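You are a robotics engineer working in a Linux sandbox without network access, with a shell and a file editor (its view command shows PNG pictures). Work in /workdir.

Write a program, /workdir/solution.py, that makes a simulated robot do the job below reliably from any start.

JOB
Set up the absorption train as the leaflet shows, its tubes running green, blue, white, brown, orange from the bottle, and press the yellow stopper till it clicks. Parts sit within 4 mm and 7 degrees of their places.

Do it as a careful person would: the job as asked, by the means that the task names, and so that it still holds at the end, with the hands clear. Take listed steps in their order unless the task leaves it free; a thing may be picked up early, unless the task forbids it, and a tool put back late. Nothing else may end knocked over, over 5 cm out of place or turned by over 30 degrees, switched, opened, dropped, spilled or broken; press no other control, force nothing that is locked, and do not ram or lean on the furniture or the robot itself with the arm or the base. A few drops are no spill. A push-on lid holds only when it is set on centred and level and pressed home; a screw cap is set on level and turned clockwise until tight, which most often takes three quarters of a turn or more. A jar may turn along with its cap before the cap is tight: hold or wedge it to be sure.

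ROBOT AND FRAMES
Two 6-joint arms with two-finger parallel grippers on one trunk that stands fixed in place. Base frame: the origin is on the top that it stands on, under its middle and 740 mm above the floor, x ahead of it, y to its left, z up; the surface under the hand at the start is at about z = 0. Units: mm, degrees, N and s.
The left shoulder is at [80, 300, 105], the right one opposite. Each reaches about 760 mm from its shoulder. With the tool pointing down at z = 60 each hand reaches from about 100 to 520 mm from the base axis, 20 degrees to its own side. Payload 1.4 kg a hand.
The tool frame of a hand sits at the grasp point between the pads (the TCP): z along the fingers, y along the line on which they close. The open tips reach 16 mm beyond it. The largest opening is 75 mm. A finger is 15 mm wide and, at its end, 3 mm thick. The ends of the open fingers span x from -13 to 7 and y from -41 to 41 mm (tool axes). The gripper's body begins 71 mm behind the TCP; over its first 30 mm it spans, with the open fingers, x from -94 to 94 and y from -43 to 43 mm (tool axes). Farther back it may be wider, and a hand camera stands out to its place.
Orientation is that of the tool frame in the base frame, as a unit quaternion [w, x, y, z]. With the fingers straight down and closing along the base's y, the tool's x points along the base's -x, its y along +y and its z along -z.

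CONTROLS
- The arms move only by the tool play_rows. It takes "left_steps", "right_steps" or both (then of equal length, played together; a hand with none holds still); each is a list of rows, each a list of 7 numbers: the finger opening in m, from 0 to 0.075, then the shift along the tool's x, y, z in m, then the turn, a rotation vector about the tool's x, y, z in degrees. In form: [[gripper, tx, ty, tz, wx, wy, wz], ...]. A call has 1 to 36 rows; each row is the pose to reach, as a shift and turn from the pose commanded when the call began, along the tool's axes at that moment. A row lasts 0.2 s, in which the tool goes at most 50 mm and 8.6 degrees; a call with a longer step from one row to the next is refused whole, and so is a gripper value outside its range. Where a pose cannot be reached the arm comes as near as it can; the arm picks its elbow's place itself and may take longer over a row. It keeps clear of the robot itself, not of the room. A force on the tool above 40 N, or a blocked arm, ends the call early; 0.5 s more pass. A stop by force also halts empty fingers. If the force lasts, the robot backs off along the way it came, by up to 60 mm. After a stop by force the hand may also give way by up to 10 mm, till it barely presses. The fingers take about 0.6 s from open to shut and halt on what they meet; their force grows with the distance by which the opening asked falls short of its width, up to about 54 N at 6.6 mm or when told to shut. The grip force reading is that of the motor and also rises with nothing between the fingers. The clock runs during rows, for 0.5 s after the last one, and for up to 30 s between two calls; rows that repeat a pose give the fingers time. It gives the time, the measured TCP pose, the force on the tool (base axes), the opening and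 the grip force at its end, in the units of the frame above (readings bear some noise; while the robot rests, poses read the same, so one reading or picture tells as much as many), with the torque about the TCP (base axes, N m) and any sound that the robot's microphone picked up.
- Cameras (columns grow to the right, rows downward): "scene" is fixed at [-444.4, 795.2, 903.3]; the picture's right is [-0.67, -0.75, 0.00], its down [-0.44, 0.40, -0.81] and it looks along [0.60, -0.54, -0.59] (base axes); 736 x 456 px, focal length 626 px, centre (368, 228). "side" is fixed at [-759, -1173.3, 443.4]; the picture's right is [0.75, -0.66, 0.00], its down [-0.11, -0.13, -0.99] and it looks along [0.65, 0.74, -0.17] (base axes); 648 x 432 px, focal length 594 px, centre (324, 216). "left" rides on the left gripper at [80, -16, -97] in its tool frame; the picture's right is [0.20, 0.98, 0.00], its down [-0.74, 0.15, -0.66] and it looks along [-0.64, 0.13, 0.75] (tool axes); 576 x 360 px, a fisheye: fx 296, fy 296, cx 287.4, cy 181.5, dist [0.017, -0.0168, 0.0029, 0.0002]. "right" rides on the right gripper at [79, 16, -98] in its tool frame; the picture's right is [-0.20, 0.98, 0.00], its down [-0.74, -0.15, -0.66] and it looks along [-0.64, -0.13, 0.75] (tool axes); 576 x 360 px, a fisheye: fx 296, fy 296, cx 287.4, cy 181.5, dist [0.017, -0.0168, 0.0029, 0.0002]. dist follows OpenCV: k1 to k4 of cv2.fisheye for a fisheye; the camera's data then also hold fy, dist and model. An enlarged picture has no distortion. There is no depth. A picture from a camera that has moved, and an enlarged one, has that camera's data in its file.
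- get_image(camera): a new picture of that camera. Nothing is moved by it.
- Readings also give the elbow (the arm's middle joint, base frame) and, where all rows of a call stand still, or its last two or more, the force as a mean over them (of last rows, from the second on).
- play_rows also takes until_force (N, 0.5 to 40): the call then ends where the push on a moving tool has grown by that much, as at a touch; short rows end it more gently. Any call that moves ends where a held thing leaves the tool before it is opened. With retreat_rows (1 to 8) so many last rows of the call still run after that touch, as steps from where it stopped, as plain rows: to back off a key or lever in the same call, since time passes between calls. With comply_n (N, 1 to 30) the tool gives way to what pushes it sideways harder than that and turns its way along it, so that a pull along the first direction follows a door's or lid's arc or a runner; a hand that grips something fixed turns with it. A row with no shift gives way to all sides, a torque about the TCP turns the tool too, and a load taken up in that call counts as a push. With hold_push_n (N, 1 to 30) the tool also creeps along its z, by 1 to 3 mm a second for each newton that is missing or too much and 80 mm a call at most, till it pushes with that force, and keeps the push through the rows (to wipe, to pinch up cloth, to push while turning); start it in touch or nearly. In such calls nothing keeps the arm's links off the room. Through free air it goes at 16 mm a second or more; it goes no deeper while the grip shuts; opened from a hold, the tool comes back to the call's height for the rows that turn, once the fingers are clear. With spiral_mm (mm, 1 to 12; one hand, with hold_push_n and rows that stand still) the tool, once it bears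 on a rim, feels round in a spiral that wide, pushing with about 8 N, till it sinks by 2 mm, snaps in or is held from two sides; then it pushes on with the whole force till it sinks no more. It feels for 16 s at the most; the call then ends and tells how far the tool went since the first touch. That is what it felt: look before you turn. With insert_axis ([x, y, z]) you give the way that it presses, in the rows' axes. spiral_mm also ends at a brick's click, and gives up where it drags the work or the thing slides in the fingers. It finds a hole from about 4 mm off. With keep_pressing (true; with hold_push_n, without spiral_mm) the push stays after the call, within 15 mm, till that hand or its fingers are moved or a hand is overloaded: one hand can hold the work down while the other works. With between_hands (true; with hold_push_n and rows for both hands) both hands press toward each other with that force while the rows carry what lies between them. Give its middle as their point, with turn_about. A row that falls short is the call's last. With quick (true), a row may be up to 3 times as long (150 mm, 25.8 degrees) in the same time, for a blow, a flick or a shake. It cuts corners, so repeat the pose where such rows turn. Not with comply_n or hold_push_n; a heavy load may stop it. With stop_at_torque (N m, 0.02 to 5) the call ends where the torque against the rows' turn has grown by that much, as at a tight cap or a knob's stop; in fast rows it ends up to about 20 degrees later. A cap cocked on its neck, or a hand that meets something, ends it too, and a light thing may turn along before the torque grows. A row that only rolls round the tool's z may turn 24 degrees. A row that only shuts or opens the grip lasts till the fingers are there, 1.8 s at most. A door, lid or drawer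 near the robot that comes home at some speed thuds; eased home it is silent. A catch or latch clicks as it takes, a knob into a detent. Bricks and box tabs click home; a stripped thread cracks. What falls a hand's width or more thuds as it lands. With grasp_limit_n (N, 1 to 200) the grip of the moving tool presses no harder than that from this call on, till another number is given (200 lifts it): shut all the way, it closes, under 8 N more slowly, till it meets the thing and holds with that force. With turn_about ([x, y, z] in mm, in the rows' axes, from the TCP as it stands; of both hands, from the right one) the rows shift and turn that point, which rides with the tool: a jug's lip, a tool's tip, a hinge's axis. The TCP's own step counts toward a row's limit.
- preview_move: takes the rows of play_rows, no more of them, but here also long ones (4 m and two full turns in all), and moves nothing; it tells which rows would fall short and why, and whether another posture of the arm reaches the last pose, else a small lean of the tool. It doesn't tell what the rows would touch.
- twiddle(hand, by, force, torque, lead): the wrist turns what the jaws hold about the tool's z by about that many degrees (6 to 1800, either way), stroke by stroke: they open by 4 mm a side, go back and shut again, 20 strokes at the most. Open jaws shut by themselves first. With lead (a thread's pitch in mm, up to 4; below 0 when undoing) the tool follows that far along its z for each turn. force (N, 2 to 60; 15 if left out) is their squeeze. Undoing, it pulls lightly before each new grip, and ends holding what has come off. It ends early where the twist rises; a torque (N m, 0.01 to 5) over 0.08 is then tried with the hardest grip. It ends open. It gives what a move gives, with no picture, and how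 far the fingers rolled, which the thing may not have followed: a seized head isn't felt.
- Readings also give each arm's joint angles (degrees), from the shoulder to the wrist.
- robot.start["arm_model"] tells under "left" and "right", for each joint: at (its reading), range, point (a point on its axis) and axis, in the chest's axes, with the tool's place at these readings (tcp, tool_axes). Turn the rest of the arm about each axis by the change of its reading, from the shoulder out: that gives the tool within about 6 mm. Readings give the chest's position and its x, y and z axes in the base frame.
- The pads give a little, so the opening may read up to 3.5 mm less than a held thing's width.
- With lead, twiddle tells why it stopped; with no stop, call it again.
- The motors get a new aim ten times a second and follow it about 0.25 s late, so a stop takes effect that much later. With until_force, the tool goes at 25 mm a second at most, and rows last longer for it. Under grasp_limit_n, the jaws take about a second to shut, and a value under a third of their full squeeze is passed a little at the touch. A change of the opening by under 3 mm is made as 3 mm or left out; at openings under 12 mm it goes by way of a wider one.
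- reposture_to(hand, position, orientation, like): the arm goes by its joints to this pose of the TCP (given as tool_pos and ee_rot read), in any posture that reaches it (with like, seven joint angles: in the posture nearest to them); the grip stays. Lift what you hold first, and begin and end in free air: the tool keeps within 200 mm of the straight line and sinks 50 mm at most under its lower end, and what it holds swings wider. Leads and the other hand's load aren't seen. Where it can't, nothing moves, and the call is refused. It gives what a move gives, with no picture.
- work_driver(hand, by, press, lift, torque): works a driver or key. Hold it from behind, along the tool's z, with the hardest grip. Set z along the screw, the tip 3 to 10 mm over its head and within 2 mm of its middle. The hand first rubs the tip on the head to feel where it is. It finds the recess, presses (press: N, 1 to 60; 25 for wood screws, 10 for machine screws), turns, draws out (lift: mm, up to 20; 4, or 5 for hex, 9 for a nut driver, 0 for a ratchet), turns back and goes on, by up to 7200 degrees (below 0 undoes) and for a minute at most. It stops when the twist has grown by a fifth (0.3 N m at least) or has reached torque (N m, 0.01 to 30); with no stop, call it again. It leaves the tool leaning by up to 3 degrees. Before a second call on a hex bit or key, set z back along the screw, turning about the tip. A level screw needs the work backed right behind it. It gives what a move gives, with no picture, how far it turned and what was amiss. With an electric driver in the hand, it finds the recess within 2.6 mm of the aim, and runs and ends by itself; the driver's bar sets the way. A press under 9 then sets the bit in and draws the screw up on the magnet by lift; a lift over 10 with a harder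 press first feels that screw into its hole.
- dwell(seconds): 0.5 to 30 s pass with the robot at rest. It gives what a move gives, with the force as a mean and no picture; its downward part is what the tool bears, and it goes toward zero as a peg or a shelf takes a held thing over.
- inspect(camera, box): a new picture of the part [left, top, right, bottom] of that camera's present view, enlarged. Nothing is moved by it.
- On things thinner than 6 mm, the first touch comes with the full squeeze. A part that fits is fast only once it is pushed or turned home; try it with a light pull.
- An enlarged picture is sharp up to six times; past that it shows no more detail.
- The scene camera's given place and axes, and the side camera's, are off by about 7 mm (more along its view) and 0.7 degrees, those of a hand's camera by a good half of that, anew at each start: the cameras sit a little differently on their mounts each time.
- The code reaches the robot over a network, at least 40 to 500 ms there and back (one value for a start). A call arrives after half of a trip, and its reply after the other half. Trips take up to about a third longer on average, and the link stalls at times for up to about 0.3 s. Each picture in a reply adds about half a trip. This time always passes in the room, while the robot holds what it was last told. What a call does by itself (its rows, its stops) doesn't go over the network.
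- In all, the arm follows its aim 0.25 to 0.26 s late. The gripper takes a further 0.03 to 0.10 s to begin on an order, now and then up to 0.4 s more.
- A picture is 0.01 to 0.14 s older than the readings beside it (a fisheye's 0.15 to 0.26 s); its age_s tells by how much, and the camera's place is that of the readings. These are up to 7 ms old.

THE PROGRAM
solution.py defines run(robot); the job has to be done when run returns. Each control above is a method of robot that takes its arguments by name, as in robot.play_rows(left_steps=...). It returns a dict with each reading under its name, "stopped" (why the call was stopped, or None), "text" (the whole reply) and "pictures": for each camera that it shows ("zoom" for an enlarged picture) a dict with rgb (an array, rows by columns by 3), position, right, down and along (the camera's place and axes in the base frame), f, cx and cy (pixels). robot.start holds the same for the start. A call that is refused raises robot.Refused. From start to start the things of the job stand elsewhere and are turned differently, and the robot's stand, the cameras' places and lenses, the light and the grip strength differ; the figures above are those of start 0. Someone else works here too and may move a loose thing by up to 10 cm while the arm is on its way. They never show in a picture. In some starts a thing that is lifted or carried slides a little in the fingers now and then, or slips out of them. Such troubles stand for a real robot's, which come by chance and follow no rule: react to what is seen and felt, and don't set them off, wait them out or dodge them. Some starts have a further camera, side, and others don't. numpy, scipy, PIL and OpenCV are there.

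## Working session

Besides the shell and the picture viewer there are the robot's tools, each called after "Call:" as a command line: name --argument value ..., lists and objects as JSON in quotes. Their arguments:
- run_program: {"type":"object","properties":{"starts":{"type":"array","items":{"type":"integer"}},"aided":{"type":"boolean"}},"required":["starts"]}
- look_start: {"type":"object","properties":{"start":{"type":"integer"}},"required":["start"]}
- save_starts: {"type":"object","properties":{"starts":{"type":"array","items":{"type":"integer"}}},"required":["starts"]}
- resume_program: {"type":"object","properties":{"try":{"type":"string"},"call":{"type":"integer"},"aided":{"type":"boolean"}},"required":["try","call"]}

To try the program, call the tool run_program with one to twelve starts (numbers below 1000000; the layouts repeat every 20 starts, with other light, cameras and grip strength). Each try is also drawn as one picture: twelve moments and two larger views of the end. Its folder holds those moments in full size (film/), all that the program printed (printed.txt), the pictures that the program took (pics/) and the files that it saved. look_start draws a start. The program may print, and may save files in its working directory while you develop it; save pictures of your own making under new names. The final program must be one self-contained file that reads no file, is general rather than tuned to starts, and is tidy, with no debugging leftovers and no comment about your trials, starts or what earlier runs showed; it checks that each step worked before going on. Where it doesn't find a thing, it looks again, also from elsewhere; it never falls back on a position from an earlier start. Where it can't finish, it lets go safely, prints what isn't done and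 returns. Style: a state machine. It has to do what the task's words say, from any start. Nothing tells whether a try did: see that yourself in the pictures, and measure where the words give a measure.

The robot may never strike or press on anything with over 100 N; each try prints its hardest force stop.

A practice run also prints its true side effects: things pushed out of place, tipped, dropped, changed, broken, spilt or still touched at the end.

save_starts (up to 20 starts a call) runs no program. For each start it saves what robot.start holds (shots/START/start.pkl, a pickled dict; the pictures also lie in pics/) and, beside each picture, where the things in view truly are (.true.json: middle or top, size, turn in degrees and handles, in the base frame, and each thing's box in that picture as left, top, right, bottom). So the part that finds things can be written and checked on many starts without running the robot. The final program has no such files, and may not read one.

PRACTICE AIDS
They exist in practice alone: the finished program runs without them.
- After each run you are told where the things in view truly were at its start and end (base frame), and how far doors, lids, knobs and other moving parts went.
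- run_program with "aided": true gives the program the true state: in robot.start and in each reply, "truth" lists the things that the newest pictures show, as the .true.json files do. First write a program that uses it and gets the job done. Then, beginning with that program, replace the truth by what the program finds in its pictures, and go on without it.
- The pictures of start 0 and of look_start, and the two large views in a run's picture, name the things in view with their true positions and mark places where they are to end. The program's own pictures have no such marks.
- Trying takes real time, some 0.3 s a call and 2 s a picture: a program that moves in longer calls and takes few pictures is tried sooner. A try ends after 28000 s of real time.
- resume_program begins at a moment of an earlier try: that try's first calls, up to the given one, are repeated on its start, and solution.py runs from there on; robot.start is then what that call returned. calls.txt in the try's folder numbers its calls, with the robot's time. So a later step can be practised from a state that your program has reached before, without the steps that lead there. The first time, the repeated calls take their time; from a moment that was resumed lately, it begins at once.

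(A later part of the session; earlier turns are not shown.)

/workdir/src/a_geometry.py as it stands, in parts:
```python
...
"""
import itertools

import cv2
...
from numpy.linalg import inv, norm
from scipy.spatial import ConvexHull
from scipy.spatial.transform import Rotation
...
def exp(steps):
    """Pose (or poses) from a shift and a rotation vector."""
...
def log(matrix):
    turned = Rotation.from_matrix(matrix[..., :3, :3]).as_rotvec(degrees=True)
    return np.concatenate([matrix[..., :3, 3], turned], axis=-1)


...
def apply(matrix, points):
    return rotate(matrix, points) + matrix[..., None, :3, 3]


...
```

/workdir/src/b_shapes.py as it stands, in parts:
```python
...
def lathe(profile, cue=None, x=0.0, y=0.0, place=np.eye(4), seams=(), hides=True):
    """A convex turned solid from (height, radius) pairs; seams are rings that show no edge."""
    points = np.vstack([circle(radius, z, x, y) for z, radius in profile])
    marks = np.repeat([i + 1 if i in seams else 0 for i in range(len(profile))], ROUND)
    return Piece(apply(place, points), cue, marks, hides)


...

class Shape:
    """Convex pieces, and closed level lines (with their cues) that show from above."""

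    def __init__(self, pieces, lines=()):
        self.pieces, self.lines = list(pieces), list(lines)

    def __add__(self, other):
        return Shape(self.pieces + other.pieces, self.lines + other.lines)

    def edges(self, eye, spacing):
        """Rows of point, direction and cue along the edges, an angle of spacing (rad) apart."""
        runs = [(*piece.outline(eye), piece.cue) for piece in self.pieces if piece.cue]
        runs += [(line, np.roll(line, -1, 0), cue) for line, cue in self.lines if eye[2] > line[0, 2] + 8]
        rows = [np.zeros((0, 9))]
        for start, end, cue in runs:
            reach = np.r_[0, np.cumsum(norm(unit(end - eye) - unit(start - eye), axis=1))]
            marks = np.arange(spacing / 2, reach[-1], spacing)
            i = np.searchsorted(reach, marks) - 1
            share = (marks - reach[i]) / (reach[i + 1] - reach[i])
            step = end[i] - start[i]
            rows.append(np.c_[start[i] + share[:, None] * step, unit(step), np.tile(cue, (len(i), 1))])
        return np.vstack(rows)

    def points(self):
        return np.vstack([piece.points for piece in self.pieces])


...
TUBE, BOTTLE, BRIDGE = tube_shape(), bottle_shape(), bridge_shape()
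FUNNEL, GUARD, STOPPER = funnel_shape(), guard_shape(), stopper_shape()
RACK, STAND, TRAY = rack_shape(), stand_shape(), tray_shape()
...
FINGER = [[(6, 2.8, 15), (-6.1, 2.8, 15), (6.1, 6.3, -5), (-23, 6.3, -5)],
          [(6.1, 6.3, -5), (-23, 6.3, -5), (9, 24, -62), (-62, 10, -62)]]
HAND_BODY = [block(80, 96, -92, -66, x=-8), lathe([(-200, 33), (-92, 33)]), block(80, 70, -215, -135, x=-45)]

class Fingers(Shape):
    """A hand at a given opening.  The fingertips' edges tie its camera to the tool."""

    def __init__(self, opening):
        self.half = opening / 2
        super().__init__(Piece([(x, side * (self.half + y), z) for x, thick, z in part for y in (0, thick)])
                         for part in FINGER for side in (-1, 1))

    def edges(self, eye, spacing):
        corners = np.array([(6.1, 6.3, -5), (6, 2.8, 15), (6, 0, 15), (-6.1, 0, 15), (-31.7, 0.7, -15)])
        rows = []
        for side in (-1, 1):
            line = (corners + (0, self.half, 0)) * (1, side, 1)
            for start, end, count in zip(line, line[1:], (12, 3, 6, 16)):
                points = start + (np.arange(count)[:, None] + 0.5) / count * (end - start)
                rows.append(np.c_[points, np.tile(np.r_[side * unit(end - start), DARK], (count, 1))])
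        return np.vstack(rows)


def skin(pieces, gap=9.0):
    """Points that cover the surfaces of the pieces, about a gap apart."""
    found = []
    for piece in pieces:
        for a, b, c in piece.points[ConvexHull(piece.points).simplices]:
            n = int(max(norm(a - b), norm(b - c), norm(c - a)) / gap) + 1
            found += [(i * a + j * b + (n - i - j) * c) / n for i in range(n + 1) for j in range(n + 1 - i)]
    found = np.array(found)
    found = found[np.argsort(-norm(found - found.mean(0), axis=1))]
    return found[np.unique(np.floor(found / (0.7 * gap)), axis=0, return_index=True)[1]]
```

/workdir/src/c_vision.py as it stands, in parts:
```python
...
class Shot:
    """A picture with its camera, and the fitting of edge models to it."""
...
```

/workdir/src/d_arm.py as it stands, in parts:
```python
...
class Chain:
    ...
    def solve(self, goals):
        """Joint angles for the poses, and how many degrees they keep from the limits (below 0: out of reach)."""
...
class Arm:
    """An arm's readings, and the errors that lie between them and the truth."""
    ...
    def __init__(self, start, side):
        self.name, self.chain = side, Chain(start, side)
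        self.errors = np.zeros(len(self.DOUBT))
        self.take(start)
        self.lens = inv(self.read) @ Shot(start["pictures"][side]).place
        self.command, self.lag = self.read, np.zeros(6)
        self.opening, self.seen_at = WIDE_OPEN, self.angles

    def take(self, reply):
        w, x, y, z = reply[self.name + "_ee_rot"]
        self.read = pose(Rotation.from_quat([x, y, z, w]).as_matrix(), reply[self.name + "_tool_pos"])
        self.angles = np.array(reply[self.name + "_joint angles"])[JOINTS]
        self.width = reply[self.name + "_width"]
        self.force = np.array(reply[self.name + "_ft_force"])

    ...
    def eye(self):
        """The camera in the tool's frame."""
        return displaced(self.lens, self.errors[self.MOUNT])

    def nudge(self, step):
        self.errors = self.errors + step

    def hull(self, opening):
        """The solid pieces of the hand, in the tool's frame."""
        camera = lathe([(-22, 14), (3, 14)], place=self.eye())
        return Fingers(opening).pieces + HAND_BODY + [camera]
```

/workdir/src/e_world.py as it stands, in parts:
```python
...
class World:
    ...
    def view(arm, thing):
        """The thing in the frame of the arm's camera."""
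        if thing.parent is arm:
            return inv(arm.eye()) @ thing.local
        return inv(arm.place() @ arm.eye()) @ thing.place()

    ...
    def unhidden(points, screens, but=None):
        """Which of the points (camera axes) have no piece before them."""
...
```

```bash
cd /workdir && cat src/e_world.py dev/build.py dev/load.py tmp/t1.py solution.py
```

```text
# -------------------------------------------------------------- world model

PICTURE_DOUBT = np.array([0.12, 0.12, 0.35, 0.2, 0.2, 0.1])     # of one fit, in camera axes
FOUND = 0.42                                                    # share of a model's edges that must show


class Thing:
    """Something with a shape, posed in the frame of its parent: a holder, a hand or the table (None)."""

    def __init__(self, name, shape, parent, local):
        self.name, self.shape, self.parent, self.local = name, shape, parent, local

    def place(self):
        return self.local if self.parent is None else self.parent.place() @ self.local

    def nudge(self, step):
        self.local = self.local @ exp(step)

    def lineage(self):
        return [self] + (self.parent.lineage() if isinstance(self.parent, Thing) else [self.parent] * bool(self.parent))


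class World:
    """The arms and the things, with one covariance over all their errors."""

    def __init__(self, arms):
        self.arms, self.things, self.slots = arms, [], {}
        self.doubt = np.zeros((0, 0))
        for arm in arms:
            self.reset(arm, arm.DOUBT)

    def reset(self, owner, sigmas):
        """Forget what is known of the owner's errors, down to these standard deviations."""
        if owner not in self.slots:
            self.slots[owner] = np.arange(len(sigmas)) + len(self.doubt)
            self.doubt = np.pad(self.doubt, (0, len(sigmas)))
        slots = self.slots[owner]
        self.doubt[slots], self.doubt[:, slots] = 0, 0
        self.loosen(owner, sigmas)

    def loosen(self, owner, sigmas, pivot=0.0):
        """Allow for a further change; a thing turns about the height pivot on its axis."""
        spread = np.diag(np.array(sigmas, float))
        spread[0, 4], spread[1, 3] = -np.radians(sigmas[4]) * pivot, np.radians(sigmas[3]) * pivot
        self.doubt[np.ix_(self.slots[owner], self.slots[owner])] += spread @ spread.T

    def put(self, thing, parent, local, sigmas, pivot=0.0):
        thing.parent, thing.local = parent, local
        if thing not in self.things:
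            self.things.append(thing)
        self.reset(thing, np.zeros(6))
        self.loosen(thing, sigmas, pivot)
        return thing

    def arm_moved(self, arm):
        """The unexplained rest of an arm's error fades as its posture changes."""
        kept = np.exp(-max(norm(arm.angles - arm.seen_at), 0.5) / 30)
        slots = self.slots[arm][arm.REST]
        arm.errors[arm.REST] *= kept
        self.doubt[slots] *= kept
        self.doubt[:, slots] *= kept
        self.doubt[slots, slots] += (1 - kept ** 2) * arm.DOUBT[arm.REST] ** 2
        arm.seen_at = arm.angles

    @staticmethod
    def view(arm, thing):
        """The thing in the frame of the arm's camera."""
        if thing.parent is arm:
            return inv(arm.eye()) @ thing.local
        return inv(arm.place() @ arm.eye()) @ thing.place()

    def screens(self, arm, thing):
        """Every piece that may hide the thing from the arm's camera, each with its pose there."""
        solids = [(self.view(arm, other), other.shape.pieces) for other in self.things if other is not thing]
        solids.append((inv(arm.eye()), Fingers(arm.width + 1).pieces + HAND_BODY[:1]))
        return [(view, [piece for piece in pieces if piece.hides]) for view, pieces in solids]

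    @staticmethod
    def unhidden(points, screens, but=None):
        """Which of the points (camera axes) have no piece before them."""
        shown, rays = np.ones(len(points), bool), unit(points)
        for view, pieces in screens:
            back = inv(view)
            local = apply(back, points)
            for piece in pieces:
                centre = view[:3, :3] @ piece.centre + view[:3, 3]
                near = shown & (centre @ centre - (rays @ centre) ** 2 < piece.radius ** 2)
                if near.any():
                    shown[near] = ~piece.blocks(back[:3, 3], local[near])
        return shown

    def edges(self, shot, thing, view, screens, anywhere=False):
        """The edge points of the thing, and of what it holds if asked anywhere, that show in this view."""
        members = [other for other in self.things if other.parent is thing] if anywhere else []
        parts = [(np.eye(4), thing.shape)] + [(other.local, other.shape) for other in members]
        rows = []
        for local, shape in parts:
            found = shape.edges(inv(view @ local)[:3, 3], 5 / shot.focal)
            rows.append(np.c_[apply(local, found[:, :3]), rotate(local, found[:, 3:6]), found[:, 6:]])
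        rows = np.vstack(rows)
        if screens is not None:
            rows = rows[shot.inside(shot.pixels(apply(view, rows[:, :3])))]
        own = [(view @ local, [piece for piece in shape.pieces if piece.hides]) for local, shape in parts]
        return rows[self.unhidden(apply(view, rows[:, :3]), own + (screens or []))]

    def locate(self, arm, shot, thing, anywhere=False, least=FOUND):
        """Fit the thing to the picture and take that in.  Gives the share of its edges that showed, or 0."""
        view = self.view(arm, thing)
        owners = list(dict.fromkeys([arm] + thing.lineage()))
        slots, slopes = np.concatenate([self.slots[owner] for owner in owners]), []
        for owner in owners:
            for step in 0.01 * np.eye(len(self.slots[owner])):
                owner.nudge(step)
                slopes.append(log(inv(view) @ self.view(arm, thing)) / 0.01)
                owner.nudge(-step)
        slopes = np.transpose(slopes)
        screens = self.screens(arm, thing) if thing in self.things else []
        if anywhere:
            screens = screens[-1:]
        edges = self.edges(shot, thing, view, None if anywhere else screens, anywhere)
        if len(edges) < 12:
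            return 0.0
        centre = shift(*apply(view, edges[:, :3]).mean(0))
        scale = np.r_[np.full(3, centre[2, 3] / 140), 1, 1, 1]
        bias = log(inv(view) @ centre @ exp(np.diag(PICTURE_DOUBT * scale)) @ inv(centre) @ view)
        doubt = slopes @ self.doubt[np.ix_(slots, slots)] @ slopes.T + bias.T @ bias

        def edges_at(tried):
            return self.edges(shot, thing, tried, screens, anywhere)

        fits = [shot.polish(view, doubt, step, edges_at) for step in shot.search(view, doubt, edges)]
        step, left, share, count = max(fits, key=lambda fit: fit[2] * fit[3] - 0.5 * fit[0] @ inv(doubt) @ fit[0])
        if share < least or count < 14 or step @ inv(doubt) @ step > 60:
            return 0.0
        gain = self.doubt[:, slots] @ slopes.T @ inv(doubt)
        self.doubt = self.doubt - gain @ (doubt - left) @ gain.T
        for owner, own in self.slots.items():
            owner.nudge(gain[own] @ step)
        return share


import sys,glob
def source(): return ''.join(open(f).read() for f in sorted(glob.glob('/workdir/src/*.py')))
if __name__=='__main__':
    s=source()
    for extra in sys.argv[1:]: s+='\n\n'+open(f'/workdir/dev/{extra}.py').read()
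    open('/workdir/solution.py','w').write(s)
import sys,types,pickle,json,time,glob,os
sys.path.insert(0,'/workdir/dev')
from build import source
open('/workdir/tmp/sol.py','w').write(source())
sys.path.insert(0,'/workdir/tmp')
import sol
from sol import *
from PIL import Image
np.set_printoptions(precision=2,suppress=True,linewidth=200)
def overlay(world,arm,shot,things,scale=1,anywhere=False):
    im=cv2.resize(shot.rgb,None,fx=scale,fy=scale,interpolation=cv2.INTER_CUBIC)
    for t in things:
        v=world.view(arm,t); E=world.edges(shot,t,v,world.screens(arm,t) if t in world.things else [],anywhere)
        if len(E)==0: continue
        u,n=shot.project(v,E); d,c=shot.nearest_edges(u,n,E[:,6:],2)
        for p,ok in zip(u,c*np.exp(-d*d)):
            p=(p+.5)*scale-.5; cv2.circle(im,(int(p[0]*16),int(p[1]*16)),10,(0,255,255) if ok>0.4 else (255,0,255),-1,cv2.LINE_AA,4)
    return np.ascontiguousarray(im[::-1,::-1])
def sheet(ims,cols,out='/workdir/tmp/a.png'):
    w=max(i.shape[1] for i in ims); h=max(i.shape[0] for i in ims)
    W=np.zeros((h*((len(ims)+cols-1)//cols),w*cols,3),np.uint8)
    for k,i in enumerate(ims): W[(k//cols)*h:(k//cols)*h+i.shape[0],(k%cols)*w:(k%cols)*w+i.shape[1]]=i
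    Image.fromarray(W).save(out)
import sys; sys.path.insert(0,'dev')
from load import *
s,d=pickle.load(open('runs/005_start0/data.pkl','rb'))
L,R=Arm(s,'left'),Arm(s,'right'); W=World([L,R]); A={'left':L,'right':R}; ims=[]
def shot(i):
    side,rd,p,b=d[i]; a=A[side]; a.take(rd); sh=Shot(p); a.read=sh.place@inv(a.lens); W.arm_moved(a); return a,sh
def loc(a,sh,t,**k):
    t0=time.time(); r=W.locate(a,sh,t,**k); print(f'  {t.name} {r:.2f} {time.time()-t0:.1f}s',log(t.local)); return r
for i in(15,33):
    a,sh=shot(i); f=Thing('fingers',Fingers(74.9),a,np.eye(4)); W.reset(f,np.zeros(6)); loc(a,sh,f); print(a.errors[a.MOUNT],sh.faint)
def find(i,name,shape,xy,members=()):
    a,sh=shot(i); t=W.put(Thing(name,shape,None,None),None,shift(*xy)@turn(z=-90),[70,70,0,0,0,8])
    ms=[W.put(Thing(n,s_,None,None),t,l,sg,pv) for n,s_,l,sg,pv in members]
    loc(a,sh,t,anywhere=True); ims.append(overlay(W,a,sh,[t],anywhere=True)); return t,ms
rack,_=find(14,'rack',RACK,(280,100))
stand,tubes=find(5,'stand',STAND,(350,450),[('tube',TUBE,l,[.5,.5,.2,1,1,1],40) for l in STAND_SLOTS])
cup=lambda c:shift(*c,5)
tray,parts=find(32,'tray',TRAY,(320,-220),[('bridge',BRIDGE,cup(c),[.3,.3,.2,1,1,.5],12) for c in BRIDGE_CUPS]+[(n,s_,cup(c),[.3,.3,.2,1,1,0],12) for n,s_,c in(('guard',GUARD,GUARD_CUP),('funnel',FUNNEL,FUNNEL_CUP),('stopper',STOPPER,STOPPER_CUP))])
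a,sh=shot(8); loc(a,sh,stand)
bot=W.put(Thing('bottle',BOTTLE,None,None),stand,shift(0,-110,4),[40,30,0,0,0,10]); loc(a,sh,bot,anywhere=True); ims.append(overlay(W,a,sh,[bot,stand]))
for i,ts in((1,[stand]+tubes),(6,[stand,bot]),(9,[stand,bot]),(19,[rack]),(31,[tray]+parts),(37,[tray,rack]+parts)):
    print(i); a,sh=shot(i)
    for t in ts: loc(a,sh,t)
    if i!=19: ims.append(overlay(W,a,sh,ts))
sheet([np.vstack(ims[:2]),np.vstack(ims[2:4])]+ims[4:6]+ims[7:],3)
import numpy as np, json, pickle
from PIL import Image
from scipy.spatial.transform import Rotation as Rot, Slerp
np.set_printoptions(precision=2,suppress=True,linewidth=200)
def q2R(q): return Rot.from_quat([q[1],q[2],q[3],q[0]]).as_matrix()
DOWN=np.diag([-1.,1,-1])
def Rz(a): return Rot.from_euler('z',a,degrees=True).as_matrix()
def Ry(a): return Rot.from_euler('y',a,degrees=True).as_matrix()
def Rx(a): return Rot.from_euler('x',a,degrees=True).as_matrix()
class Arm:
    def __init__(s,robot,side):
        s.r=robot; s.side=side; s.last=robot.start
        s.p=np.array(robot.start[side+'_tool_pos'],float); s.R=q2R(robot.start[side+'_ee_rot']); s.g=0.075
    def meas(s): return np.array(s.last[s.side+'_tool_pos'],float), q2R(s.last[s.side+'_ee_rot'])
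    def go(s,p=None,R=None,g=None,step=35,hold=1,verbose=True,**kw):
        p=s.p if p is None else np.array(p,float); R=s.R if R is None else R
        if g is not None: s.g=g/1000
        d=s.R.T@(p-s.p); w=Rot.from_matrix(s.R.T@R).as_rotvec(degrees=True)
        n=int(max(1,np.ceil(np.linalg.norm(d)/step),np.ceil(np.linalg.norm(w)/7)))
        rows=[[s.g,*(d*(i+1)/n/1000),*(w*(i+1)/n)] for i in range(n)]
        rows+= [rows[-1]]*hold
        rows=[[float(x) for x in r] for r in rows]
        s.last=s.r.play_rows(**{s.side+'_steps':rows},**kw)
        s.p=p; s.R=R
        mp,mR=s.meas()
        if verbose: print(s.side,'cmd',p,'err',mp-p,'rot',Rot.from_matrix(mR@R.T).as_rotvec(degrees=True),'F',s.last[s.side+'_ft_force'],'w',s.last[s.side+'_width'],'q',s.last[s.side+'_joint angles'],s.last['stopped'],list(s.last['pictures']))
        return s.last
def zoom(robot,cam,box,name):
    r=robot.inspect(camera=cam,box=box)
    p=r['pictures']['zoom']
    Image.fromarray(p['rgb']).save(name+'.png')
    return p
import numpy as np
from scipy.spatial.transform import Rotation as Rot
IDX=[0,1,3,4,5,6]
def rodr(a,t):
    K=np.array([[0,-a[2],a[1]],[a[2],0,-a[0]],[-a[1],a[0],0]])
    return np.eye(3)+np.sin(t)*K+(1-np.cos(t))*K@K
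class Kin:
    def __init__(s,start,side):
        m=start['arm_model'][side]
        c=np.array(start['chest position'],float); A=np.array(start['chest axes'],float).T
        s.at=np.array(m['at'])[IDX]; s.rng=np.array(m['range'])[IDX]
        s.pt=np.array(m['point'])[IDX]@A.T+c; s.ax=np.array(m['axis'])[IDX]@A.T
        s.ax/=np.linalg.norm(s.ax,axis=1)[:,None]
        s.tcp=A@np.array(m['tcp'])+c; s.Rt=Rot.from_matrix(A@np.array(m['tool_axes']).T).as_matrix()
    def fk(s,q,full=False):
        R=np.eye(3); t=np.zeros(3); P=[];X=[]
        for i in range(6):
            P.append(R@s.pt[i]+t); X.append(R@s.ax[i])
            Ri=rodr(s.ax[i],np.radians(q[i]-s.at[i]))
            t=R@(s.pt[i]-Ri@s.pt[i])+t; R=R@Ri
        p=R@s.tcp+t; Rt=R@s.Rt
        if full: return p,Rt,np.array(P),np.array(X)
        return p,Rt
    def jac(s,q):
        p,R,P,X=s.fk(q,True)
        return p,R,np.vstack([np.cross(X,p-P).T,X.T])
    def ik(s,p,R,q0=None):
        q=np.array(s.at if q0 is None else q0,float)
        for it in range(60):
            pp,RR,J=s.jac(q)
            e=np.r_[p-pp,200*Rot.from_matrix(R@RR.T).as_rotvec()]
            if np.linalg.norm(e)<0.02: break
            J[3:]*=200
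            dq=np.linalg.solve(J.T@J+25*np.eye(6),J.T@e)
            dq*=min(1,0.35/np.abs(dq).max())
            q+=np.degrees(dq)
        return q,np.linalg.norm(e)
    def margin(s,q): return np.minimum(q-s.rng[:,0],s.rng[:,1]-q)
def run(robot):
    L=Arm(robot,'left'); R=Arm(robot,'right')
    data=[]
    def snap(A,boxes=(),full=True):
        rd={k:v for k,v in A.last.items() if k not in('pictures','truth')}
        if full:
            r=robot.get_image(camera=A.side)
            data.append((A.side,rd,r['pictures'][A.side],None))
        for b in boxes:
            r=robot.inspect(camera=A.side,box=b)
            data.append((A.side,rd,r['pictures']['zoom'],b))
    L.go([400,296,200],Ry(-25)@DOWN)
    R.go([400,-296,200],Ry(-25)@DOWN)
    L.go([230,130,170],Rz(-60)@Ry(-10)@DOWN)
    for g in (75,50,25,0):
        L.go(g=g,hold=4); snap(L,[[168,60,408,300]])
    L.go(g=75,hold=3)
    R.go([330,-100,220],Rz(90)@Ry(-45)@DOWN)
    for az,g in((0,75),(-90,75),(-45,75),(0,20),(-90,20)):
        L.go([300,70,190],Rz(az)@Ry(-20)@DOWN,g=g,hold=3)
        R.last=L.last
        snap(R,[[148,20,428,300]],False)
    L.go([300,130,220],Rz(-20)@Ry(-35)@DOWN)
    print('fine steps')
    p0=L.p.copy()
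    for ax in range(3):
        for s in (1,2,3,4,5,4,3,2,1,0):
            p=p0.copy(); p[ax]+=s; L.go(p,hold=0,verbose=False); print(ax,s,L.meas()[0]-p0,L.last['left_ft_force'])
    print('iterate')
    for tgt in ([300,100,220],[310,100,200],[290,60,215],[290,60,205]):
        L.go(tgt,hold=0,verbose=False)
        for k in range(4):
            e=L.meas()[0]-tgt; print(k,e,Rot.from_matrix(L.meas()[1]@L.R.T).as_rotvec(degrees=True)); L.go(L.p-e,hold=0,verbose=False)
    pickle.dump((robot.start,data),open('data.pkl','wb'))
```

View /workdir/tmp/a.png

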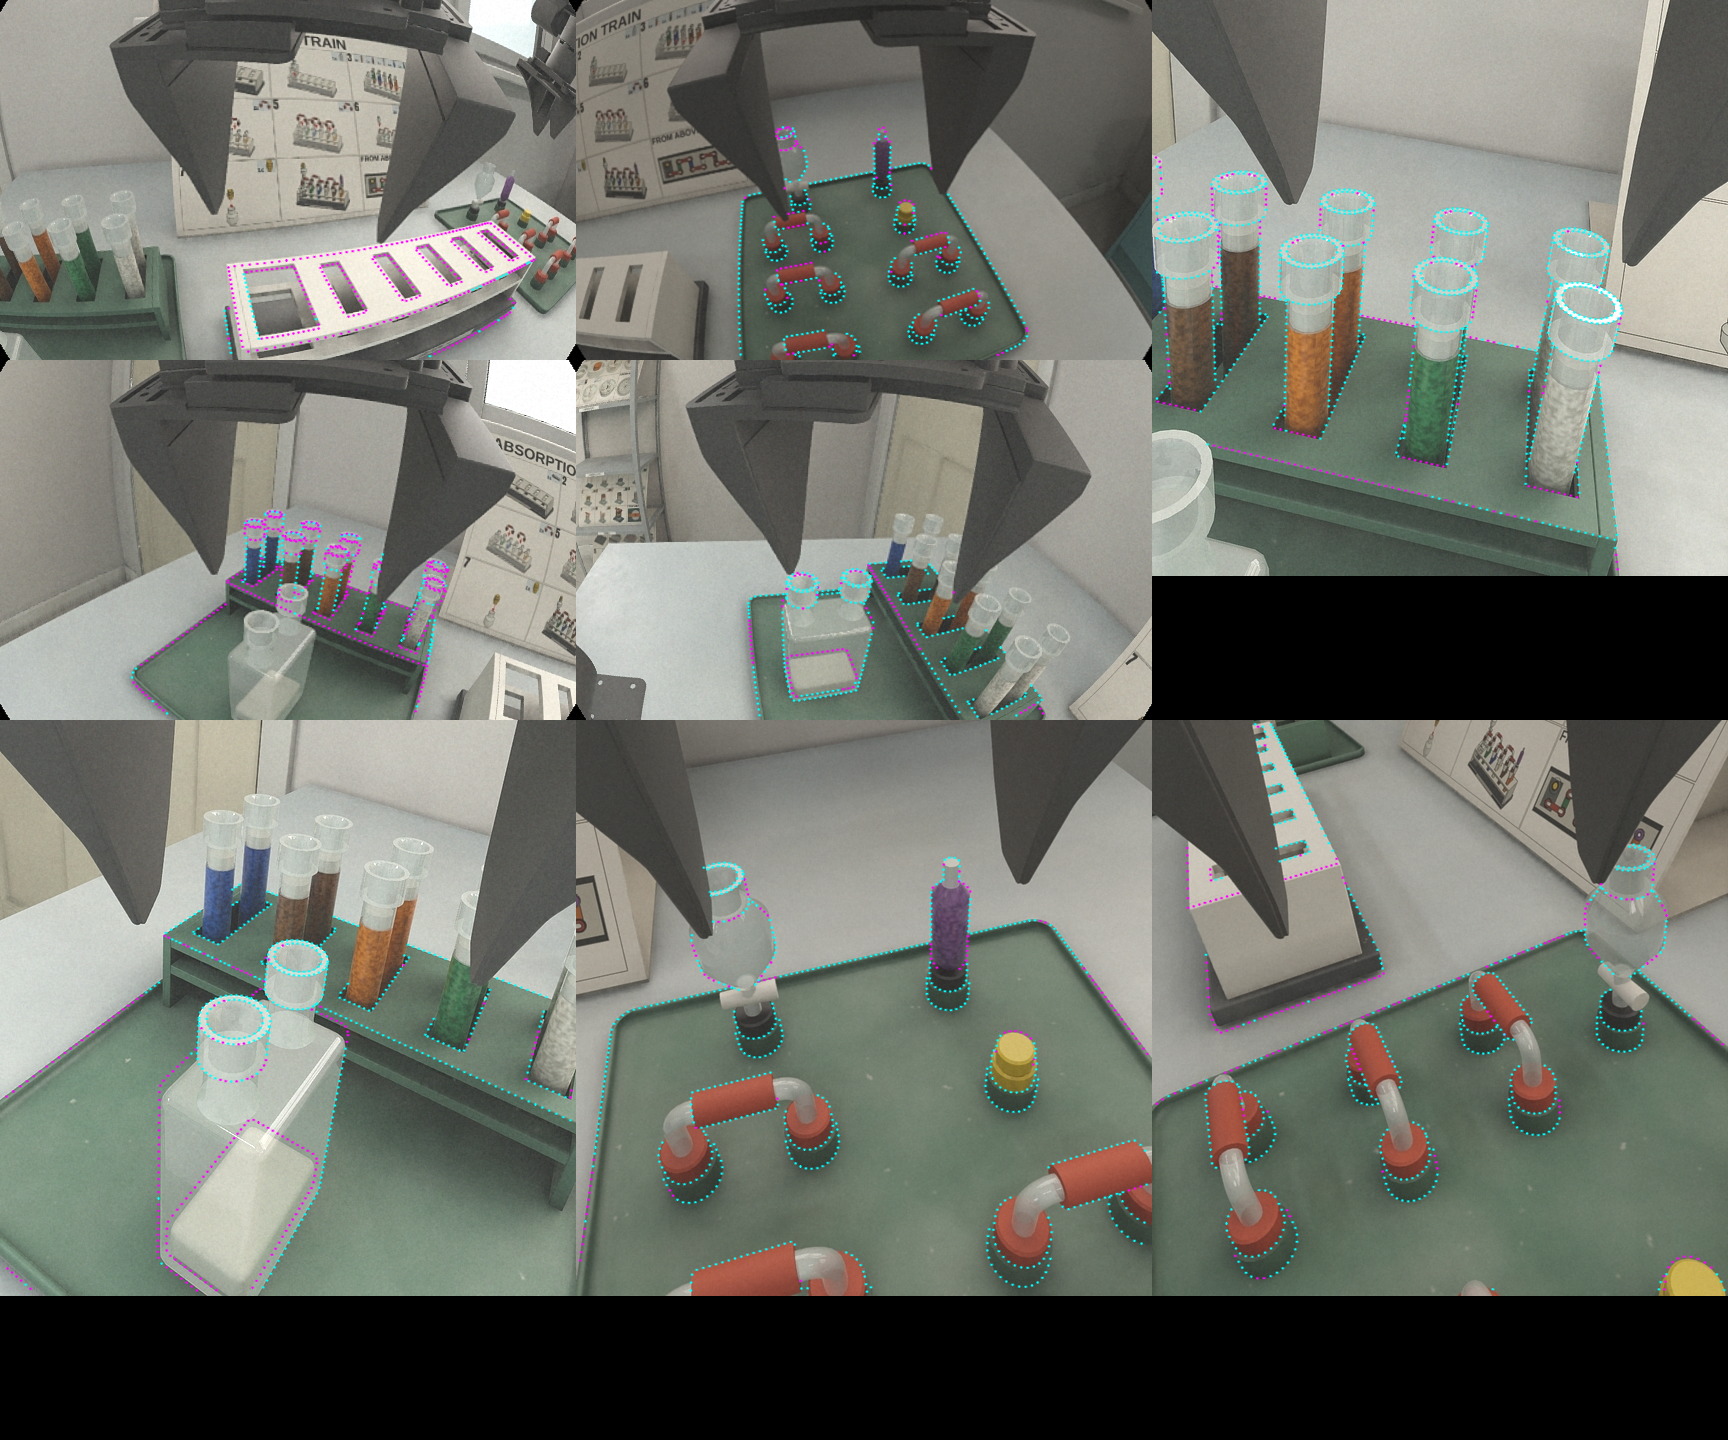

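View /workdir/start0/pics/000_scene.png

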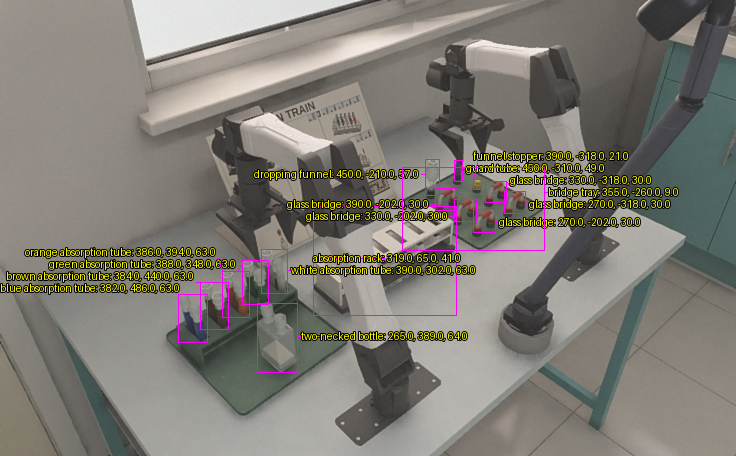

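```bash
cd /workdir && cat tmp/reach.py; cat dev/lay.py; ls runs runs/005_start0; head -c 3000 runs/005_start0/printed.txt; python3 -c "
import json;print(json.dumps(json.load(open('shots/0/pics/000_scene.true.json')))[:3500])"
```

```text
import sys; sys.path.insert(0,'dev')
from vis import *; from kin import *; from lay import *
st=pickle.load(open('shots/0/start.pkl','rb')); K={s:Kin(st,s) for s in('left','right')}
DOWN=np.diag([-1.,1,-1]); LS=layouts()
def marg(side,p,az,tilt):
    k=K[side]; R=Rz(az)@Ry(-tilt)@DOWN; b=np.array([60,300 if side=='left' else -300]); a=np.degrees(np.arctan2(p[1]-b[1],p[0]-b[0]))
    sg=-1 if side=='left' else 1
    q,e=k.ik(np.array(p,float),R,[sg*a,20,70,50,90,np.clip(sg*(a-az),-100,100)])
    if e>0.5: return -50
    m=k.margin(q); m[2]-=8
    return m.min()
def rk(L,u,v,z): r=L['absorption rack']; return ap(T(Rz(r[2]),(r[0],r[1],0)),[u,v,z]),r[2]+90
def table(name,fn,azs,tilts):
    print(name,'rows az, cols tilt',tilts,' (min margin / #ok layouts)')
    for az in azs:
        print(f'{az:5d}',end=' ')
        for t in tilts:
            m=np.array([fn(L,az,t) for L in LS]); print(f'{m.min():5.0f}/{(m>2).sum():2d}',end=' ')
        print()
if __name__=='__main__':
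  for name,u in(('orange',125),('brown',75),('green',-75)):
    def fn(L,az,t):
        p,y=rk(L,u,-19,208); c=L[name]; s=ap(T(Rz(c[2]),(c[0],c[1],0)),[0,-19,190])
        return min(marg('left',p,az+y,t),marg('left',s,az+c[2]+90,t))
    table(name,fn,(0,-15,-30,-45,-60),(25,30,35,40,45,50))
  for name,u,v in(('b-g',-100,-19),('g-b',-50,19),('b-w',0,-19),('br-o',100,-19)):
    def fn(L,az,t):
        p,y=rk(L,u,v,186); return marg('right',p,az+y,t)
    table(name,fn,(90,75,60,45),(25,30,35,40,45,50,55,60,70))
  def fn(L,az,t):
        p,y=rk(L,-125,19,225); return marg('right',p,az+y,t)
  table('funnel',fn,(90,75,60,45),(40,50,55,60,70,80,90))
  def fn(L,az,t):
        return marg('left',[*L['dropping funnel'][:2],115],az,t)
  table('funnel pick left',fn,(-30,-45,-60),(30,40,50,55,60,70,80,90))
import json,numpy as np
def layouts():
    out=[]
    for i in range(20):
        d=json.load(open(f'/workdir/shots/{i}/pics/000_scene.true.json')); L={'bridges':[]}
        for t in d['things']:
            v=np.array(t['centre'][:2]+[t['yaw']])
            if t['name']=='glass bridge': L['bridges'].append(v)
            else: L[t['name'].replace(' absorption tube','')]=v
        out.append(L)
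    return out
runs:
002_start3
003_start0
004_start0
005_start0
006_start0

runs/005_start0:
calls.txt
data.pkl
film
film.png
pics
printed.txt
solution.py
left cmd [400. 296. 200.] err [2.2 0.6 1.2] rot [-0.22  0.18 -0.05] F [0.8, 0.7, 0.2] w 74.9 q [0.5, 4.1, 0.0, 83.7, 67.4, 89.9, 0.5] None []
right cmd [ 400. -296.  200.] err [ 0.5 -0.3 -0.3] rot [ 0.25  0.4  -0.06] F [0.9, -0.1, 0.3] w 74.9 q [0.6, 3.8, 0.0, 84.3, 67.3, 90.1, 0.7] None []
left cmd [322.63 338.78 175.  ] err [2.27 1.22 2.4 ] rot [-0.02  0.29  0.11] F [-0.7, -1.2, -1.5] w 74.9 q [-9.7, -12.8, 0.0, 104.7, 63.8, 85.9, -8.7] None []
left cmd [332.51 390.   175.  ] err [-0.91 -1.6  -0.4 ] rot [-0.16 -0.   -0.51] F [-1.6, -0.9, -1.2] w 74.9 q [-18.0, -4.8, 0.0, 97.7, 67.2, 90.3, 1.5] None []
left cmd [234.51 359.   175.  ] err [-0.41  1.    1.5 ] rot [ 0.27 -0.43  0.15] F [1.0, -0.2, 0.8] w 74.9 q [-18.8, -26.8, 0.0, 112.9, 73.4, 90.5, 1.2] None []
left cmd [266.78 330.35 175.  ] err [-0.28  0.55 -0.9 ] rot [-0.31 -0.13  0.01] F [-2.2, 1.1, -1.8] w 74.9 q [-5.3, -17.9, 0.0, 107.5, 78.4, 105.9, 53.1] None []
skip [290, 389, 130] -40 20 200 [-38.82 -13.14 103.62  85.48  70.4  -78.12]
left cmd [362.06 246.64 175.  ] err [-0.46 -1.74  0.3 ] rot [-0.18  0.06 -0.14] F [-1.3, 0.9, -1.3] w 74.9 q [18.5, 3.8, 0.0, 89.3, 80.1, 119.1, 76.6] None []
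left cmd [294.92 170.78 175.  ] err [0.88 1.72 0.7 ] rot [-0.04 -0.21  0.46] F [-0.3, 0.5, -0.1] w 74.9 q [27.0, 0.3, 0.0, 91.8, 78.8, 94.7, 27.1] None []
left cmd [291.35 203.22 175.  ] err [1.05 0.48 1.9 ] rot [ 0.14  0.04 -0.11] F [0.5, -0.5, 0.3] w 74.9 q [22.1, -12.0, 0.0, 103.3, 69.0, 87.4, -7.5] None []
left cmd [310.82 169.44 186.74] err [-0.22  1.16  1.46] rot [ 0.02 -0.06  0.32] F [-0.9, 1.2, -1.5] w 74.9 q [25.5, -3.7, 0.0, 93.3, 73.6, 78.9, -32.6] None []
left cmd [294.33  81.5  175.  ] err [0.87 0.4  0.3 ] rot [-0.16 -0.08 -0.08] F [-0.4, 0.4, -0.3] w 74.9 q [42.8, 7.3, 0.0, 84.5, 73.3, 93.2, 12.3] None []
left cmd [287.6   50.78 175.  ] err [ 1.    0.32 -0.2 ] rot [-0.34 -0.17 -0.06] F [-0.2, 1.1, 0.1] w 74.9 q [49.4, 9.2, 0.0, 82.6, 74.5, 105.0, 47.6] None []
left cmd [309.33  52.   175.  ] err [-0.93 -0.2   0.1 ] rot [0.2  0.08 0.05] F [-1.0, -0.9, -1.0] w 74.9 q [43.6, 5.3, 0.0, 88.4, 62.4, 83.2, -14.9] None []
left cmd [335.12  64.32 175.  ] err [-1.12  0.58  0.4 ] rot [-0.1  -0.12  0.09] F [-1.5, 0.8, -0.8] w 74.9 q [37.1, 11.0, 0.0, 81.1, 70.4, 71.8, -45.0] None []
left cmd [297.74  71.17 175.  ] err [0.96 0.83 0.6 ] rot [-0.44  0.22 -0.19] F [0.4, 1.9, 0.1] w 74.9 q [43.6, 11.9, 0.0, 78.6, 82.4, 102.9, 62.7] None []
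left cmd [290.62 157.8  219.34] err [1.88 0.7  0.56] rot [0.08 0.07 0.17] F [0.0, -1.3, 0.1] w 74.9 q [29.1, -18.7, 0.0, 102.2, 62.0, 83.9, -8.9] None []
left cmd [350. 300. 220.] err [ 1.7 -0.8 -2.1] rot [-0.26 -0.07 -0.41] F [-0.4, 0.3, -0.9] w 74.9 q [0.0, -6.0, 0.0, 89.7, 71.2, 89.6, -0.3] None []
right cmd [ 361.03 -250.78  175.  ] err [ 1.97 -1.42  1.4 ] rot [ 0.44 -0.4   0.17] F [1.4, 0.7, 0.9] w 74.9 q [8.7, 4.0, 0.0, 88.0, 72.7, 91.7, 8.3] None []
right cmd [ 294.92 -250.78  175.  ] err [ 1.78 -1.12 -1.8 ] rot [ 0.22 -0.33  0.13] F [2.3, -0.6, 1.8] w 74.9 q [1{"time_s": 0.0, "things": [{"name": "absorption rack", "centre": [319.0, 65.0, 41.0], "size": [324.0, 100.0, 81.0], "yaw": -92.0, "tilt": 0, "foot_top_z": [0.0, 81.0], "box": [313, 206, 456, 315]}, {"name": "two-necked bottle", "centre": [265.0, 389.0, 64.0], "size": [40.0, 62.0, 120.0], "yaw": -88.0, "tilt": 0, "foot_top_z": [4.0, 124.0], "box": [257, 303, 297, 372]}, {"name": "green absorption tube", "centre": [388.0, 348.0, 63.0], "size": [21.0, 58.0, 122.0], "yaw": -88.0, "tilt": 1, "foot_top_z": [2.0, 125.0], "box": [242, 260, 268, 304]}, {"name": "blue absorption tube", "centre": [382.0, 486.0, 63.0], "size": [21.0, 58.0, 122.0], "yaw": -88.0, "tilt": 1, "foot_top_z": [2.0, 125.0], "box": [178, 294, 207, 342]}, {"name": "white absorption tube", "centre": [390.0, 302.0, 63.0], "size": [21.0, 58.0, 122.0], "yaw": -88.0, "tilt": 1, "foot_top_z": [2.0, 125.0], "box": [261, 249, 287, 293]}, {"name": "brown absorption tube", "centre": [384.0, 440.0, 63.0], "size": [21.0, 58.0, 122.0], "yaw": -88.0, "tilt": 1, "foot_top_z": [2.0, 125.0], "box": [200, 282, 228, 329]}, {"name": "orange absorption tube", "centre": [386.0, 394.0, 63.0], "size": [21.0, 58.0, 122.0], "yaw": -88.0, "tilt": 1, "foot_top_z": [2.0, 125.0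], "box": [222, 271, 249, 317]}, {"name": "glass bridge", "centre": [270.0, -202.0, 30.0], "size": [69.0, 19.0, 50.0], "yaw": -90.0, "tilt": 0, "foot_top_z": [5.0, 56.0], "box": [473, 209, 495, 232]}, {"name": "glass bridge", "centre": [270.0, -318.0, 30.0], "size": [69.0, 19.0, 50.0], "yaw": -90.0, "tilt": 0, "foot_top_z": [5.0, 56.0], "box": [504, 191, 525, 213]}, {"name": "glass bridge", "centre": [330.0, -202.0, 30.0], "size": [69.0, 19.0, 50.0], "yaw": -90.0, "tilt": 0, "foot_top_z": [5.0, 56.0], "box": [454, 199, 476, 221]}, {"name": "glass bridge", "centre": [330.0, -318.0, 30.0], "size": [69.0, 19.0, 50.0], "yaw": -90.0, "tilt": 0, "foot_top_z": [5.0, 56.0], "box": [485, 181, 506, 202]}, {"name": "glass bridge", "centre": [390.0, -202.0, 30.0], "size": [69.0, 19.0, 50.0], "yaw": -90.0, "tilt": 0, "foot_top_z": [5.0, 56.0], "box": [435, 188, 457, 210]}, {"name": "guard tube", "centre": [450.0, -310.0, 49.0], "size": [19.0, 19.0, 88.0], "yaw": -90.0, "tilt": 0, "foot_top_z": [5.0, 93.0], "box": [454, 160, 462, 181]}, {"name": "dropping funnel", "centre": [450.0, -210.0, 57.0], "size": [34.0, 34.0, 104.0], "yaw": -90.0, "tilt": 0, "foot_top_z": [5.0, 109.0], "box": [425, 159, 439, 195]}, {"name": "funnel stopper", "centre": [390.0, -318.0, 21.0], "size": [19.0, 19.0, 31.0], "yaw": 90.0, "tilt": 0, "foot_top_z": [5.0, 36.0], "box": [473, 179, 481, 189]}, {"name": "bridge tray", "centre": [355.0, -260.0, 9.0], "size": [250.0, 260.0, 17.0], "yaw": -90.0, "tilt": 0, "foot_top_z": [0.0, 17.0], "box": [402, 167, 544, 250]}]}
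```

```bash
cd /workdir && python3 - <<'E'
import re
def sub(f,a,b):
    s=open(f).read(); assert s.count(a)==1,(f,a,s.count(a)); open(f,'w').write(s.replace(a,b))
sub('src/a_geometry.py','import itertools\n','import enum\nimport functools\nimport itertools\n')
sub('src/a_geometry.py','import ConvexHull','import ConvexHull, cKDTree')
sub('src/b_shapes.py','''    def points(self):
        return np.vstack([piece.points for piece in self.pieces])
''','''    @functools.cached_property
    def skin(self):
        return cover(self.pieces, 5)
''')
s=open('src/b_shapes.py').read()
s=s[:s.index('def skin(pieces, gap')]
s=s.replace('''class Shape:
''','''def cover(pieces, gap):
    """Points that cover the surfaces of the pieces, about a gap apart."""
    found = []
    for piece in pieces:
        for corners in piece.points[ConvexHull(piece.points).simplices]:
            n = int(1.5 * norm(corners - np.roll(corners, 1, 0), axis=1).max() / gap) + 1
            i, j = np.triu_indices(n + 1)
            found.append(np.c_[i, j - i, n - j] / n @ corners)
    found = np.vstack(found)
    found = found[np.argsort(-norm(found - found.mean(0), axis=1))]
    return found[np.unique(np.floor(found / gap) @ (1, 1e3, 1e6), return_index=True)[1]]


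class Shape:
''')
s=s.replace('''

class Fingers(Shape):''','''
FINGER_SKIN, BODY_SKIN = cover(map(Piece, FINGER), 5), cover(HAND_BODY, 14)
CAMERA_SKIN = cover([lathe([(-22, 14), (3, 14)])], 7)
MAST_SKIN = cover([lathe([(0, 50), (90, 50)]), lathe([(90, 35), (500, 35)])], 10)


class Fingers(Shape):''')
open('src/b_shapes.py','w').write(s)
sub('src/d_arm.py','''        """The solid pieces of the hand, in the tool's frame."""
        camera = lathe([(-22, 14), (3, 14)], place=self.eye())
        return Fingers(opening).pieces + HAND_BODY + [camera]
''','''        """Points on the hand's surface, in the tool's frame."""
        finger = FINGER_SKIN + (0, opening / 2, 0)
        return np.vstack([finger, finger * (1, -1, 1), BODY_SKIN, apply(self.eye(), CAMERA_SKIN)])
''')
sub('src/d_arm.py','''        self.lens = inv(self.read) @ Shot(start["pictures"][side]).place
        self.command, self.lag = self.read, np.zeros(6)
''','''        self.fisheye = Shot(start["pictures"][side])
        self.lens, self.command = inv(self.read) @ self.fisheye.place, self.read
''')
sub('src/e_world.py','def unhidden(points, screens, but=None)','def unhidden(points, screens)')
sub('src/e_world.py','''        for owner, own in self.slots.items():
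            owner.nudge(gain[own] @ step)
        return share
''','''        expected = view @ exp(slopes @ gain[slots] @ step)
        for _ in range(2):
            for owner, own in self.slots.items():
                owner.nudge(gain[own] @ step)
            step = log(inv(self.view(arm, thing)) @ expected)
        return share
''')
E
python3 - <<'E'
import sys,time; sys.path.insert(0,'/workdir/dev')
t=time.time()
from load import *
print(time.time()-t)
for n in 'TUBE BOTTLE BRIDGE FUNNEL RACK STAND TRAY'.split():
    t=time.time(); print(n,len(getattr(sol,n).skin),time.time()-t)
print(len(FINGER_SKIN),len(BODY_SKIN),len(CAMERA_SKIN))
s,d=pickle.load(open('/workdir/runs/005_start0/data.pkl','rb'))
for side in('left','right'):
    a=Arm(s,side); print(a.chain.limits.T)
    rs=[x for x in d if x[0]==side]; G=[];Q=[]
    for x in rs: a.take(x[1]); G.append(a.read); Q.append(a.angles)
    t=time.time(); q,room=a.chain.solve(np.array(G)); print(time.time()-t,np.abs(q-Q).max(0),room)
print(d[0][1].keys()); print(d[0][1]['text'])
E
```

```text
Traceback (most recent call last):
  File "<stdin>", line 3, in <module>
  File "/workdir/dev/load.py", line 6, in <module>
    import sol
  File "/workdir/tmp/sol.py", line 296, in <module>
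    FINGER_SKIN, BODY_SKIN = cover(map(Piece, FINGER), 5), cover(HAND_BODY, 14)
                             ~~~~~^^^^^^^^^^^^^^^^^^^^^^^
  File "/workdir/tmp/sol.py", line 183, in cover
    for piece in pieces:
                 ^^^^^^
  File "/workdir/tmp/sol.py", line 139, in __init__
    self.planes = np.unique(ConvexHull(self.points).equations.round(3), axis=0)
                            ~~~~~~~~~~^^^^^^^^^^^^^
  File "scipy/spatial/_qhull.pyx", line 2492, in scipy.spatial._qhull.ConvexHull.__init__
  File "scipy/spatial/_qhull.pyx", line 356, in scipy.spatial._qhull._Qhull.__init__
scipy.spatial._qhull.QhullError: QH6154 Qhull precision error: Initial simplex is flat (facet 1 is coplanar with the interior point)

While executing:  | qhull i Qt
Options selected for Qhull 2020.2.r 2020/08/31:
  run-id 1121066111  incidence  Qtriangulate  _pre-merge  _zero-centrum
  _max-width 29  Error-roundoff 3.2e-14  _one-merge 2.2e-13
  _near-inside 1.1e-12  Visible-distance 6.4e-14  U-max-coplanar 6.4e-14
  Width-outside 1.3e-13  _wide-facet 3.8e-13  _maxoutside 2.6e-13

The input to qhull appears to be less than 3 dimensional, or a
computation has overflowed.

Qhull could not construct a clearly convex simplex from points:
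- p1(v4):  -6.1   2.8    15
- p0(v3):     6   2.8    15
- p2(v2):   6.1   6.3    -5
- p3(v1):   -23   6.3    -5

The center point is coplanar with a facet, or a vertex is coplanar
with a neighboring facet.  The maximum round off error for
computing distances is 3.2e-14.  The center point, facets and distances
to the center point are as follows:

center point    -4.25     4.55        5

facet p0 p2 p3 distance= -4.4e-16
facet p1 p2 p3 distance= 4.4e-16
facet p1 p0 p3 distance= 4.4e-16
facet p1 p0 p2 distance= -4.4e-16

These points either have a maximum or minimum x-coordinate, or
they maximize the determinant for k coordinates.  Trial points
are first selected from points that maximize a coordinate.

The min and max coordinates for each dimension are:
  0:       -23       6.1  difference= 29.1
  1:       2.8       6.3  difference=  3.5
  2:        -5        15  difference=   20

If the input should be full dimensional, you have several options that
may determine an initial simplex:
  - use 'QJ'  to joggle the input and make it full dimensional
  - use 'QbB' to scale the points to the unit cube
  - use 'QR0' to randomly rotate the input for different maximum points
  - use 'Qs'  to search all points for the initial simplex
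  - use 'En'  to specify a maximum roundoff error less than 3.2e-14.
  - trace execution with 'T3' to see the determinant for each point.

If the input is lower dimensional:
  - use 'QJ' to joggle the input and make it full dimensional
  - use 'Qbk:0Bk:0' to delete coordinate k from the input.  You should
    pick the coordinate with the least range.  The hull will have the
    correct topology.
  - determine the flat containing the points, rotate the points
    into a coordinate plane, and delete the other coordinates.
  - add one or more points to make the input full dimensional.
```

```bash
cd /workdir && python3 - <<'E'
s=open('src/b_shapes.py').read()
s=s.replace('''FINGER_SKIN, BODY_SKIN = cover(map(Piece, FINGER), 5), cover(HAND_BODY, 14)
CAMERA_SKIN = cover([lathe([(-22, 14), (3, 14)])], 7)
MAST_SKIN = cover([lathe([(0, 50), (90, 50)]), lathe([(90, 35), (500, 35)])], 10)
''','')
s=s.rstrip()+'''


FINGER_SKIN, BODY_SKIN = cover(Fingers(0).pieces[1::2], 5), cover(HAND_BODY, 14)
CAMERA_SKIN = cover([lathe([(-22, 14), (3, 14)])], 7)
MAST_SKIN = cover([lathe([(0, 50), (90, 50)]), lathe([(90, 35), (500, 35)])], 10)


'''
open('src/b_shapes.py','w').write(s)
E
cat > dev/sub.py <<'E'
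def sub(f,a,b):
    import glob
    f=glob.glob(f'/workdir/src/{f}*')[0] if '/' not in f else f
    s=open(f).read(); assert s.count(a)==1,(f,a,s.count(a)); open(f,'w').write(s.replace(a,b))
E
python3 - <<'E' 2>&1 | tail -40
import sys,time; sys.path.insert(0,'/workdir/dev')
t=time.time()
from load import *
print(time.time()-t)
for n in 'TUBE BOTTLE BRIDGE FUNNEL RACK STAND TRAY'.split():
    t=time.time(); print(n,len(getattr(sol,n).skin),time.time()-t)
print(len(FINGER_SKIN),len(BODY_SKIN),len(CAMERA_SKIN))
s,d=pickle.load(open('/workdir/runs/005_start0/data.pkl','rb'))
for side in('left','right'):
    a=Arm(s,side); print(a.chain.limits.T)
    rs=[x for x in d if x[0]==side]; G=[];Q=[]
    for x in rs: a.take(x[1]); G.append(a.read); Q.append(a.angles)
    t=time.time(); q,room=a.chain.solve(np.array(G)); print(time.time()-t,np.abs(q-Q).max(0),room)
print(d[0][1].keys()); print(d[0][1]['text'])
E
```

```text
0.31159114837646484
TUBE 712 0.025516271591186523
BOTTLE 1338 0.02822422981262207
BRIDGE 288 0.03302145004272461
FUNNEL 436 0.03050971031188965
RACK 7465 0.03357100486755371
STAND 7429 0.05182957649230957
TRAY 6059 0.10406804084777832
383 470 80
[[-148.  -88.   12.  -88.    2. -118.]
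 [ 173.  118.  175.   88.  178.  118.]]
0.002234935760498047 [0.09 0.19 0.22 0.14 0.1  0.12] [24.32 24.32 24.32 20.88 20.88 14.62 14.62 14.62  9.61  9.61  7.76  7.76  9.16  9.16 18.99 18.99 14.4  14.4  14.69 14.69 13.51 13.51 25.58 25.58 17.65 17.65  5.52  5.52 25.92 25.92]
[[-148.  -88.   12.  -88.    2. -118.]
 [ 173.  118.  175.   88.  178.  118.]]
0.0018763542175292969 [0.13 0.13 0.15 0.09 0.15 0.12] [15.32 15.32 10.59 10.59 10.55 10.55  5.28  5.28 33.26 33.26 26.39 26.39 29.85 29.85 18.52 18.52]
dict_keys(['stopped', 'text', 'time', 'left_tool_pos', 'left_ee_rot', 'left_ft_force', 'left_torque', 'left_width', 'left_gripper_force', 'left_joint angles', 'left_elbow', 'right_tool_pos', 'right_ee_rot', 'right_ft_force', 'right_torque', 'right_width', 'right_gripper_force', 'right_joint angles', 'right_elbow', "left joints allow a turn about the tool's z of", 'chest position', 'chest axes'])
time: 5.5
left_tool_pos: [324.9, 340.0, 177.4]
left_ee_rot: [0.214, -0.001, 0.977, 0.0]
left_ft_force: [-0.7, -1.2, -1.5]
left_torque: [0.04, -0.01, 0.06]
left_width: 74.9
left_gripper_force: 0.1
left_joint angles: [-9.7, -12.8, 0.0, 104.7, 63.8, 85.9, -8.7]
left_elbow: [21.9, 293.1, 361.9]
right_tool_pos: [400.5, -296.4, 199.6]
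right_ee_rot: [0.213, 0.001, 0.977, 0.002]
right_ft_force: [-0.3, -0.9, 0.5]
right_torque: [-0.03, 0.02, -0.02]
right_width: 74.9
right_gripper_force: 0.1
right_joint angles: [0.6, 3.9, 0.0, 84.3, 67.3, 90.1, 0.7]
right_elbow: [98.0, -300.0, 367.8]
left joints allow a turn about the tool's z of: [110.0, -130.0]
chest position: [0.2, -0.0, 105.1]
chest axes: [[1.0, 0.0, 0.0], [0.0, 1.0, 0.0], [0.0, 0.0, 1.0]]
```

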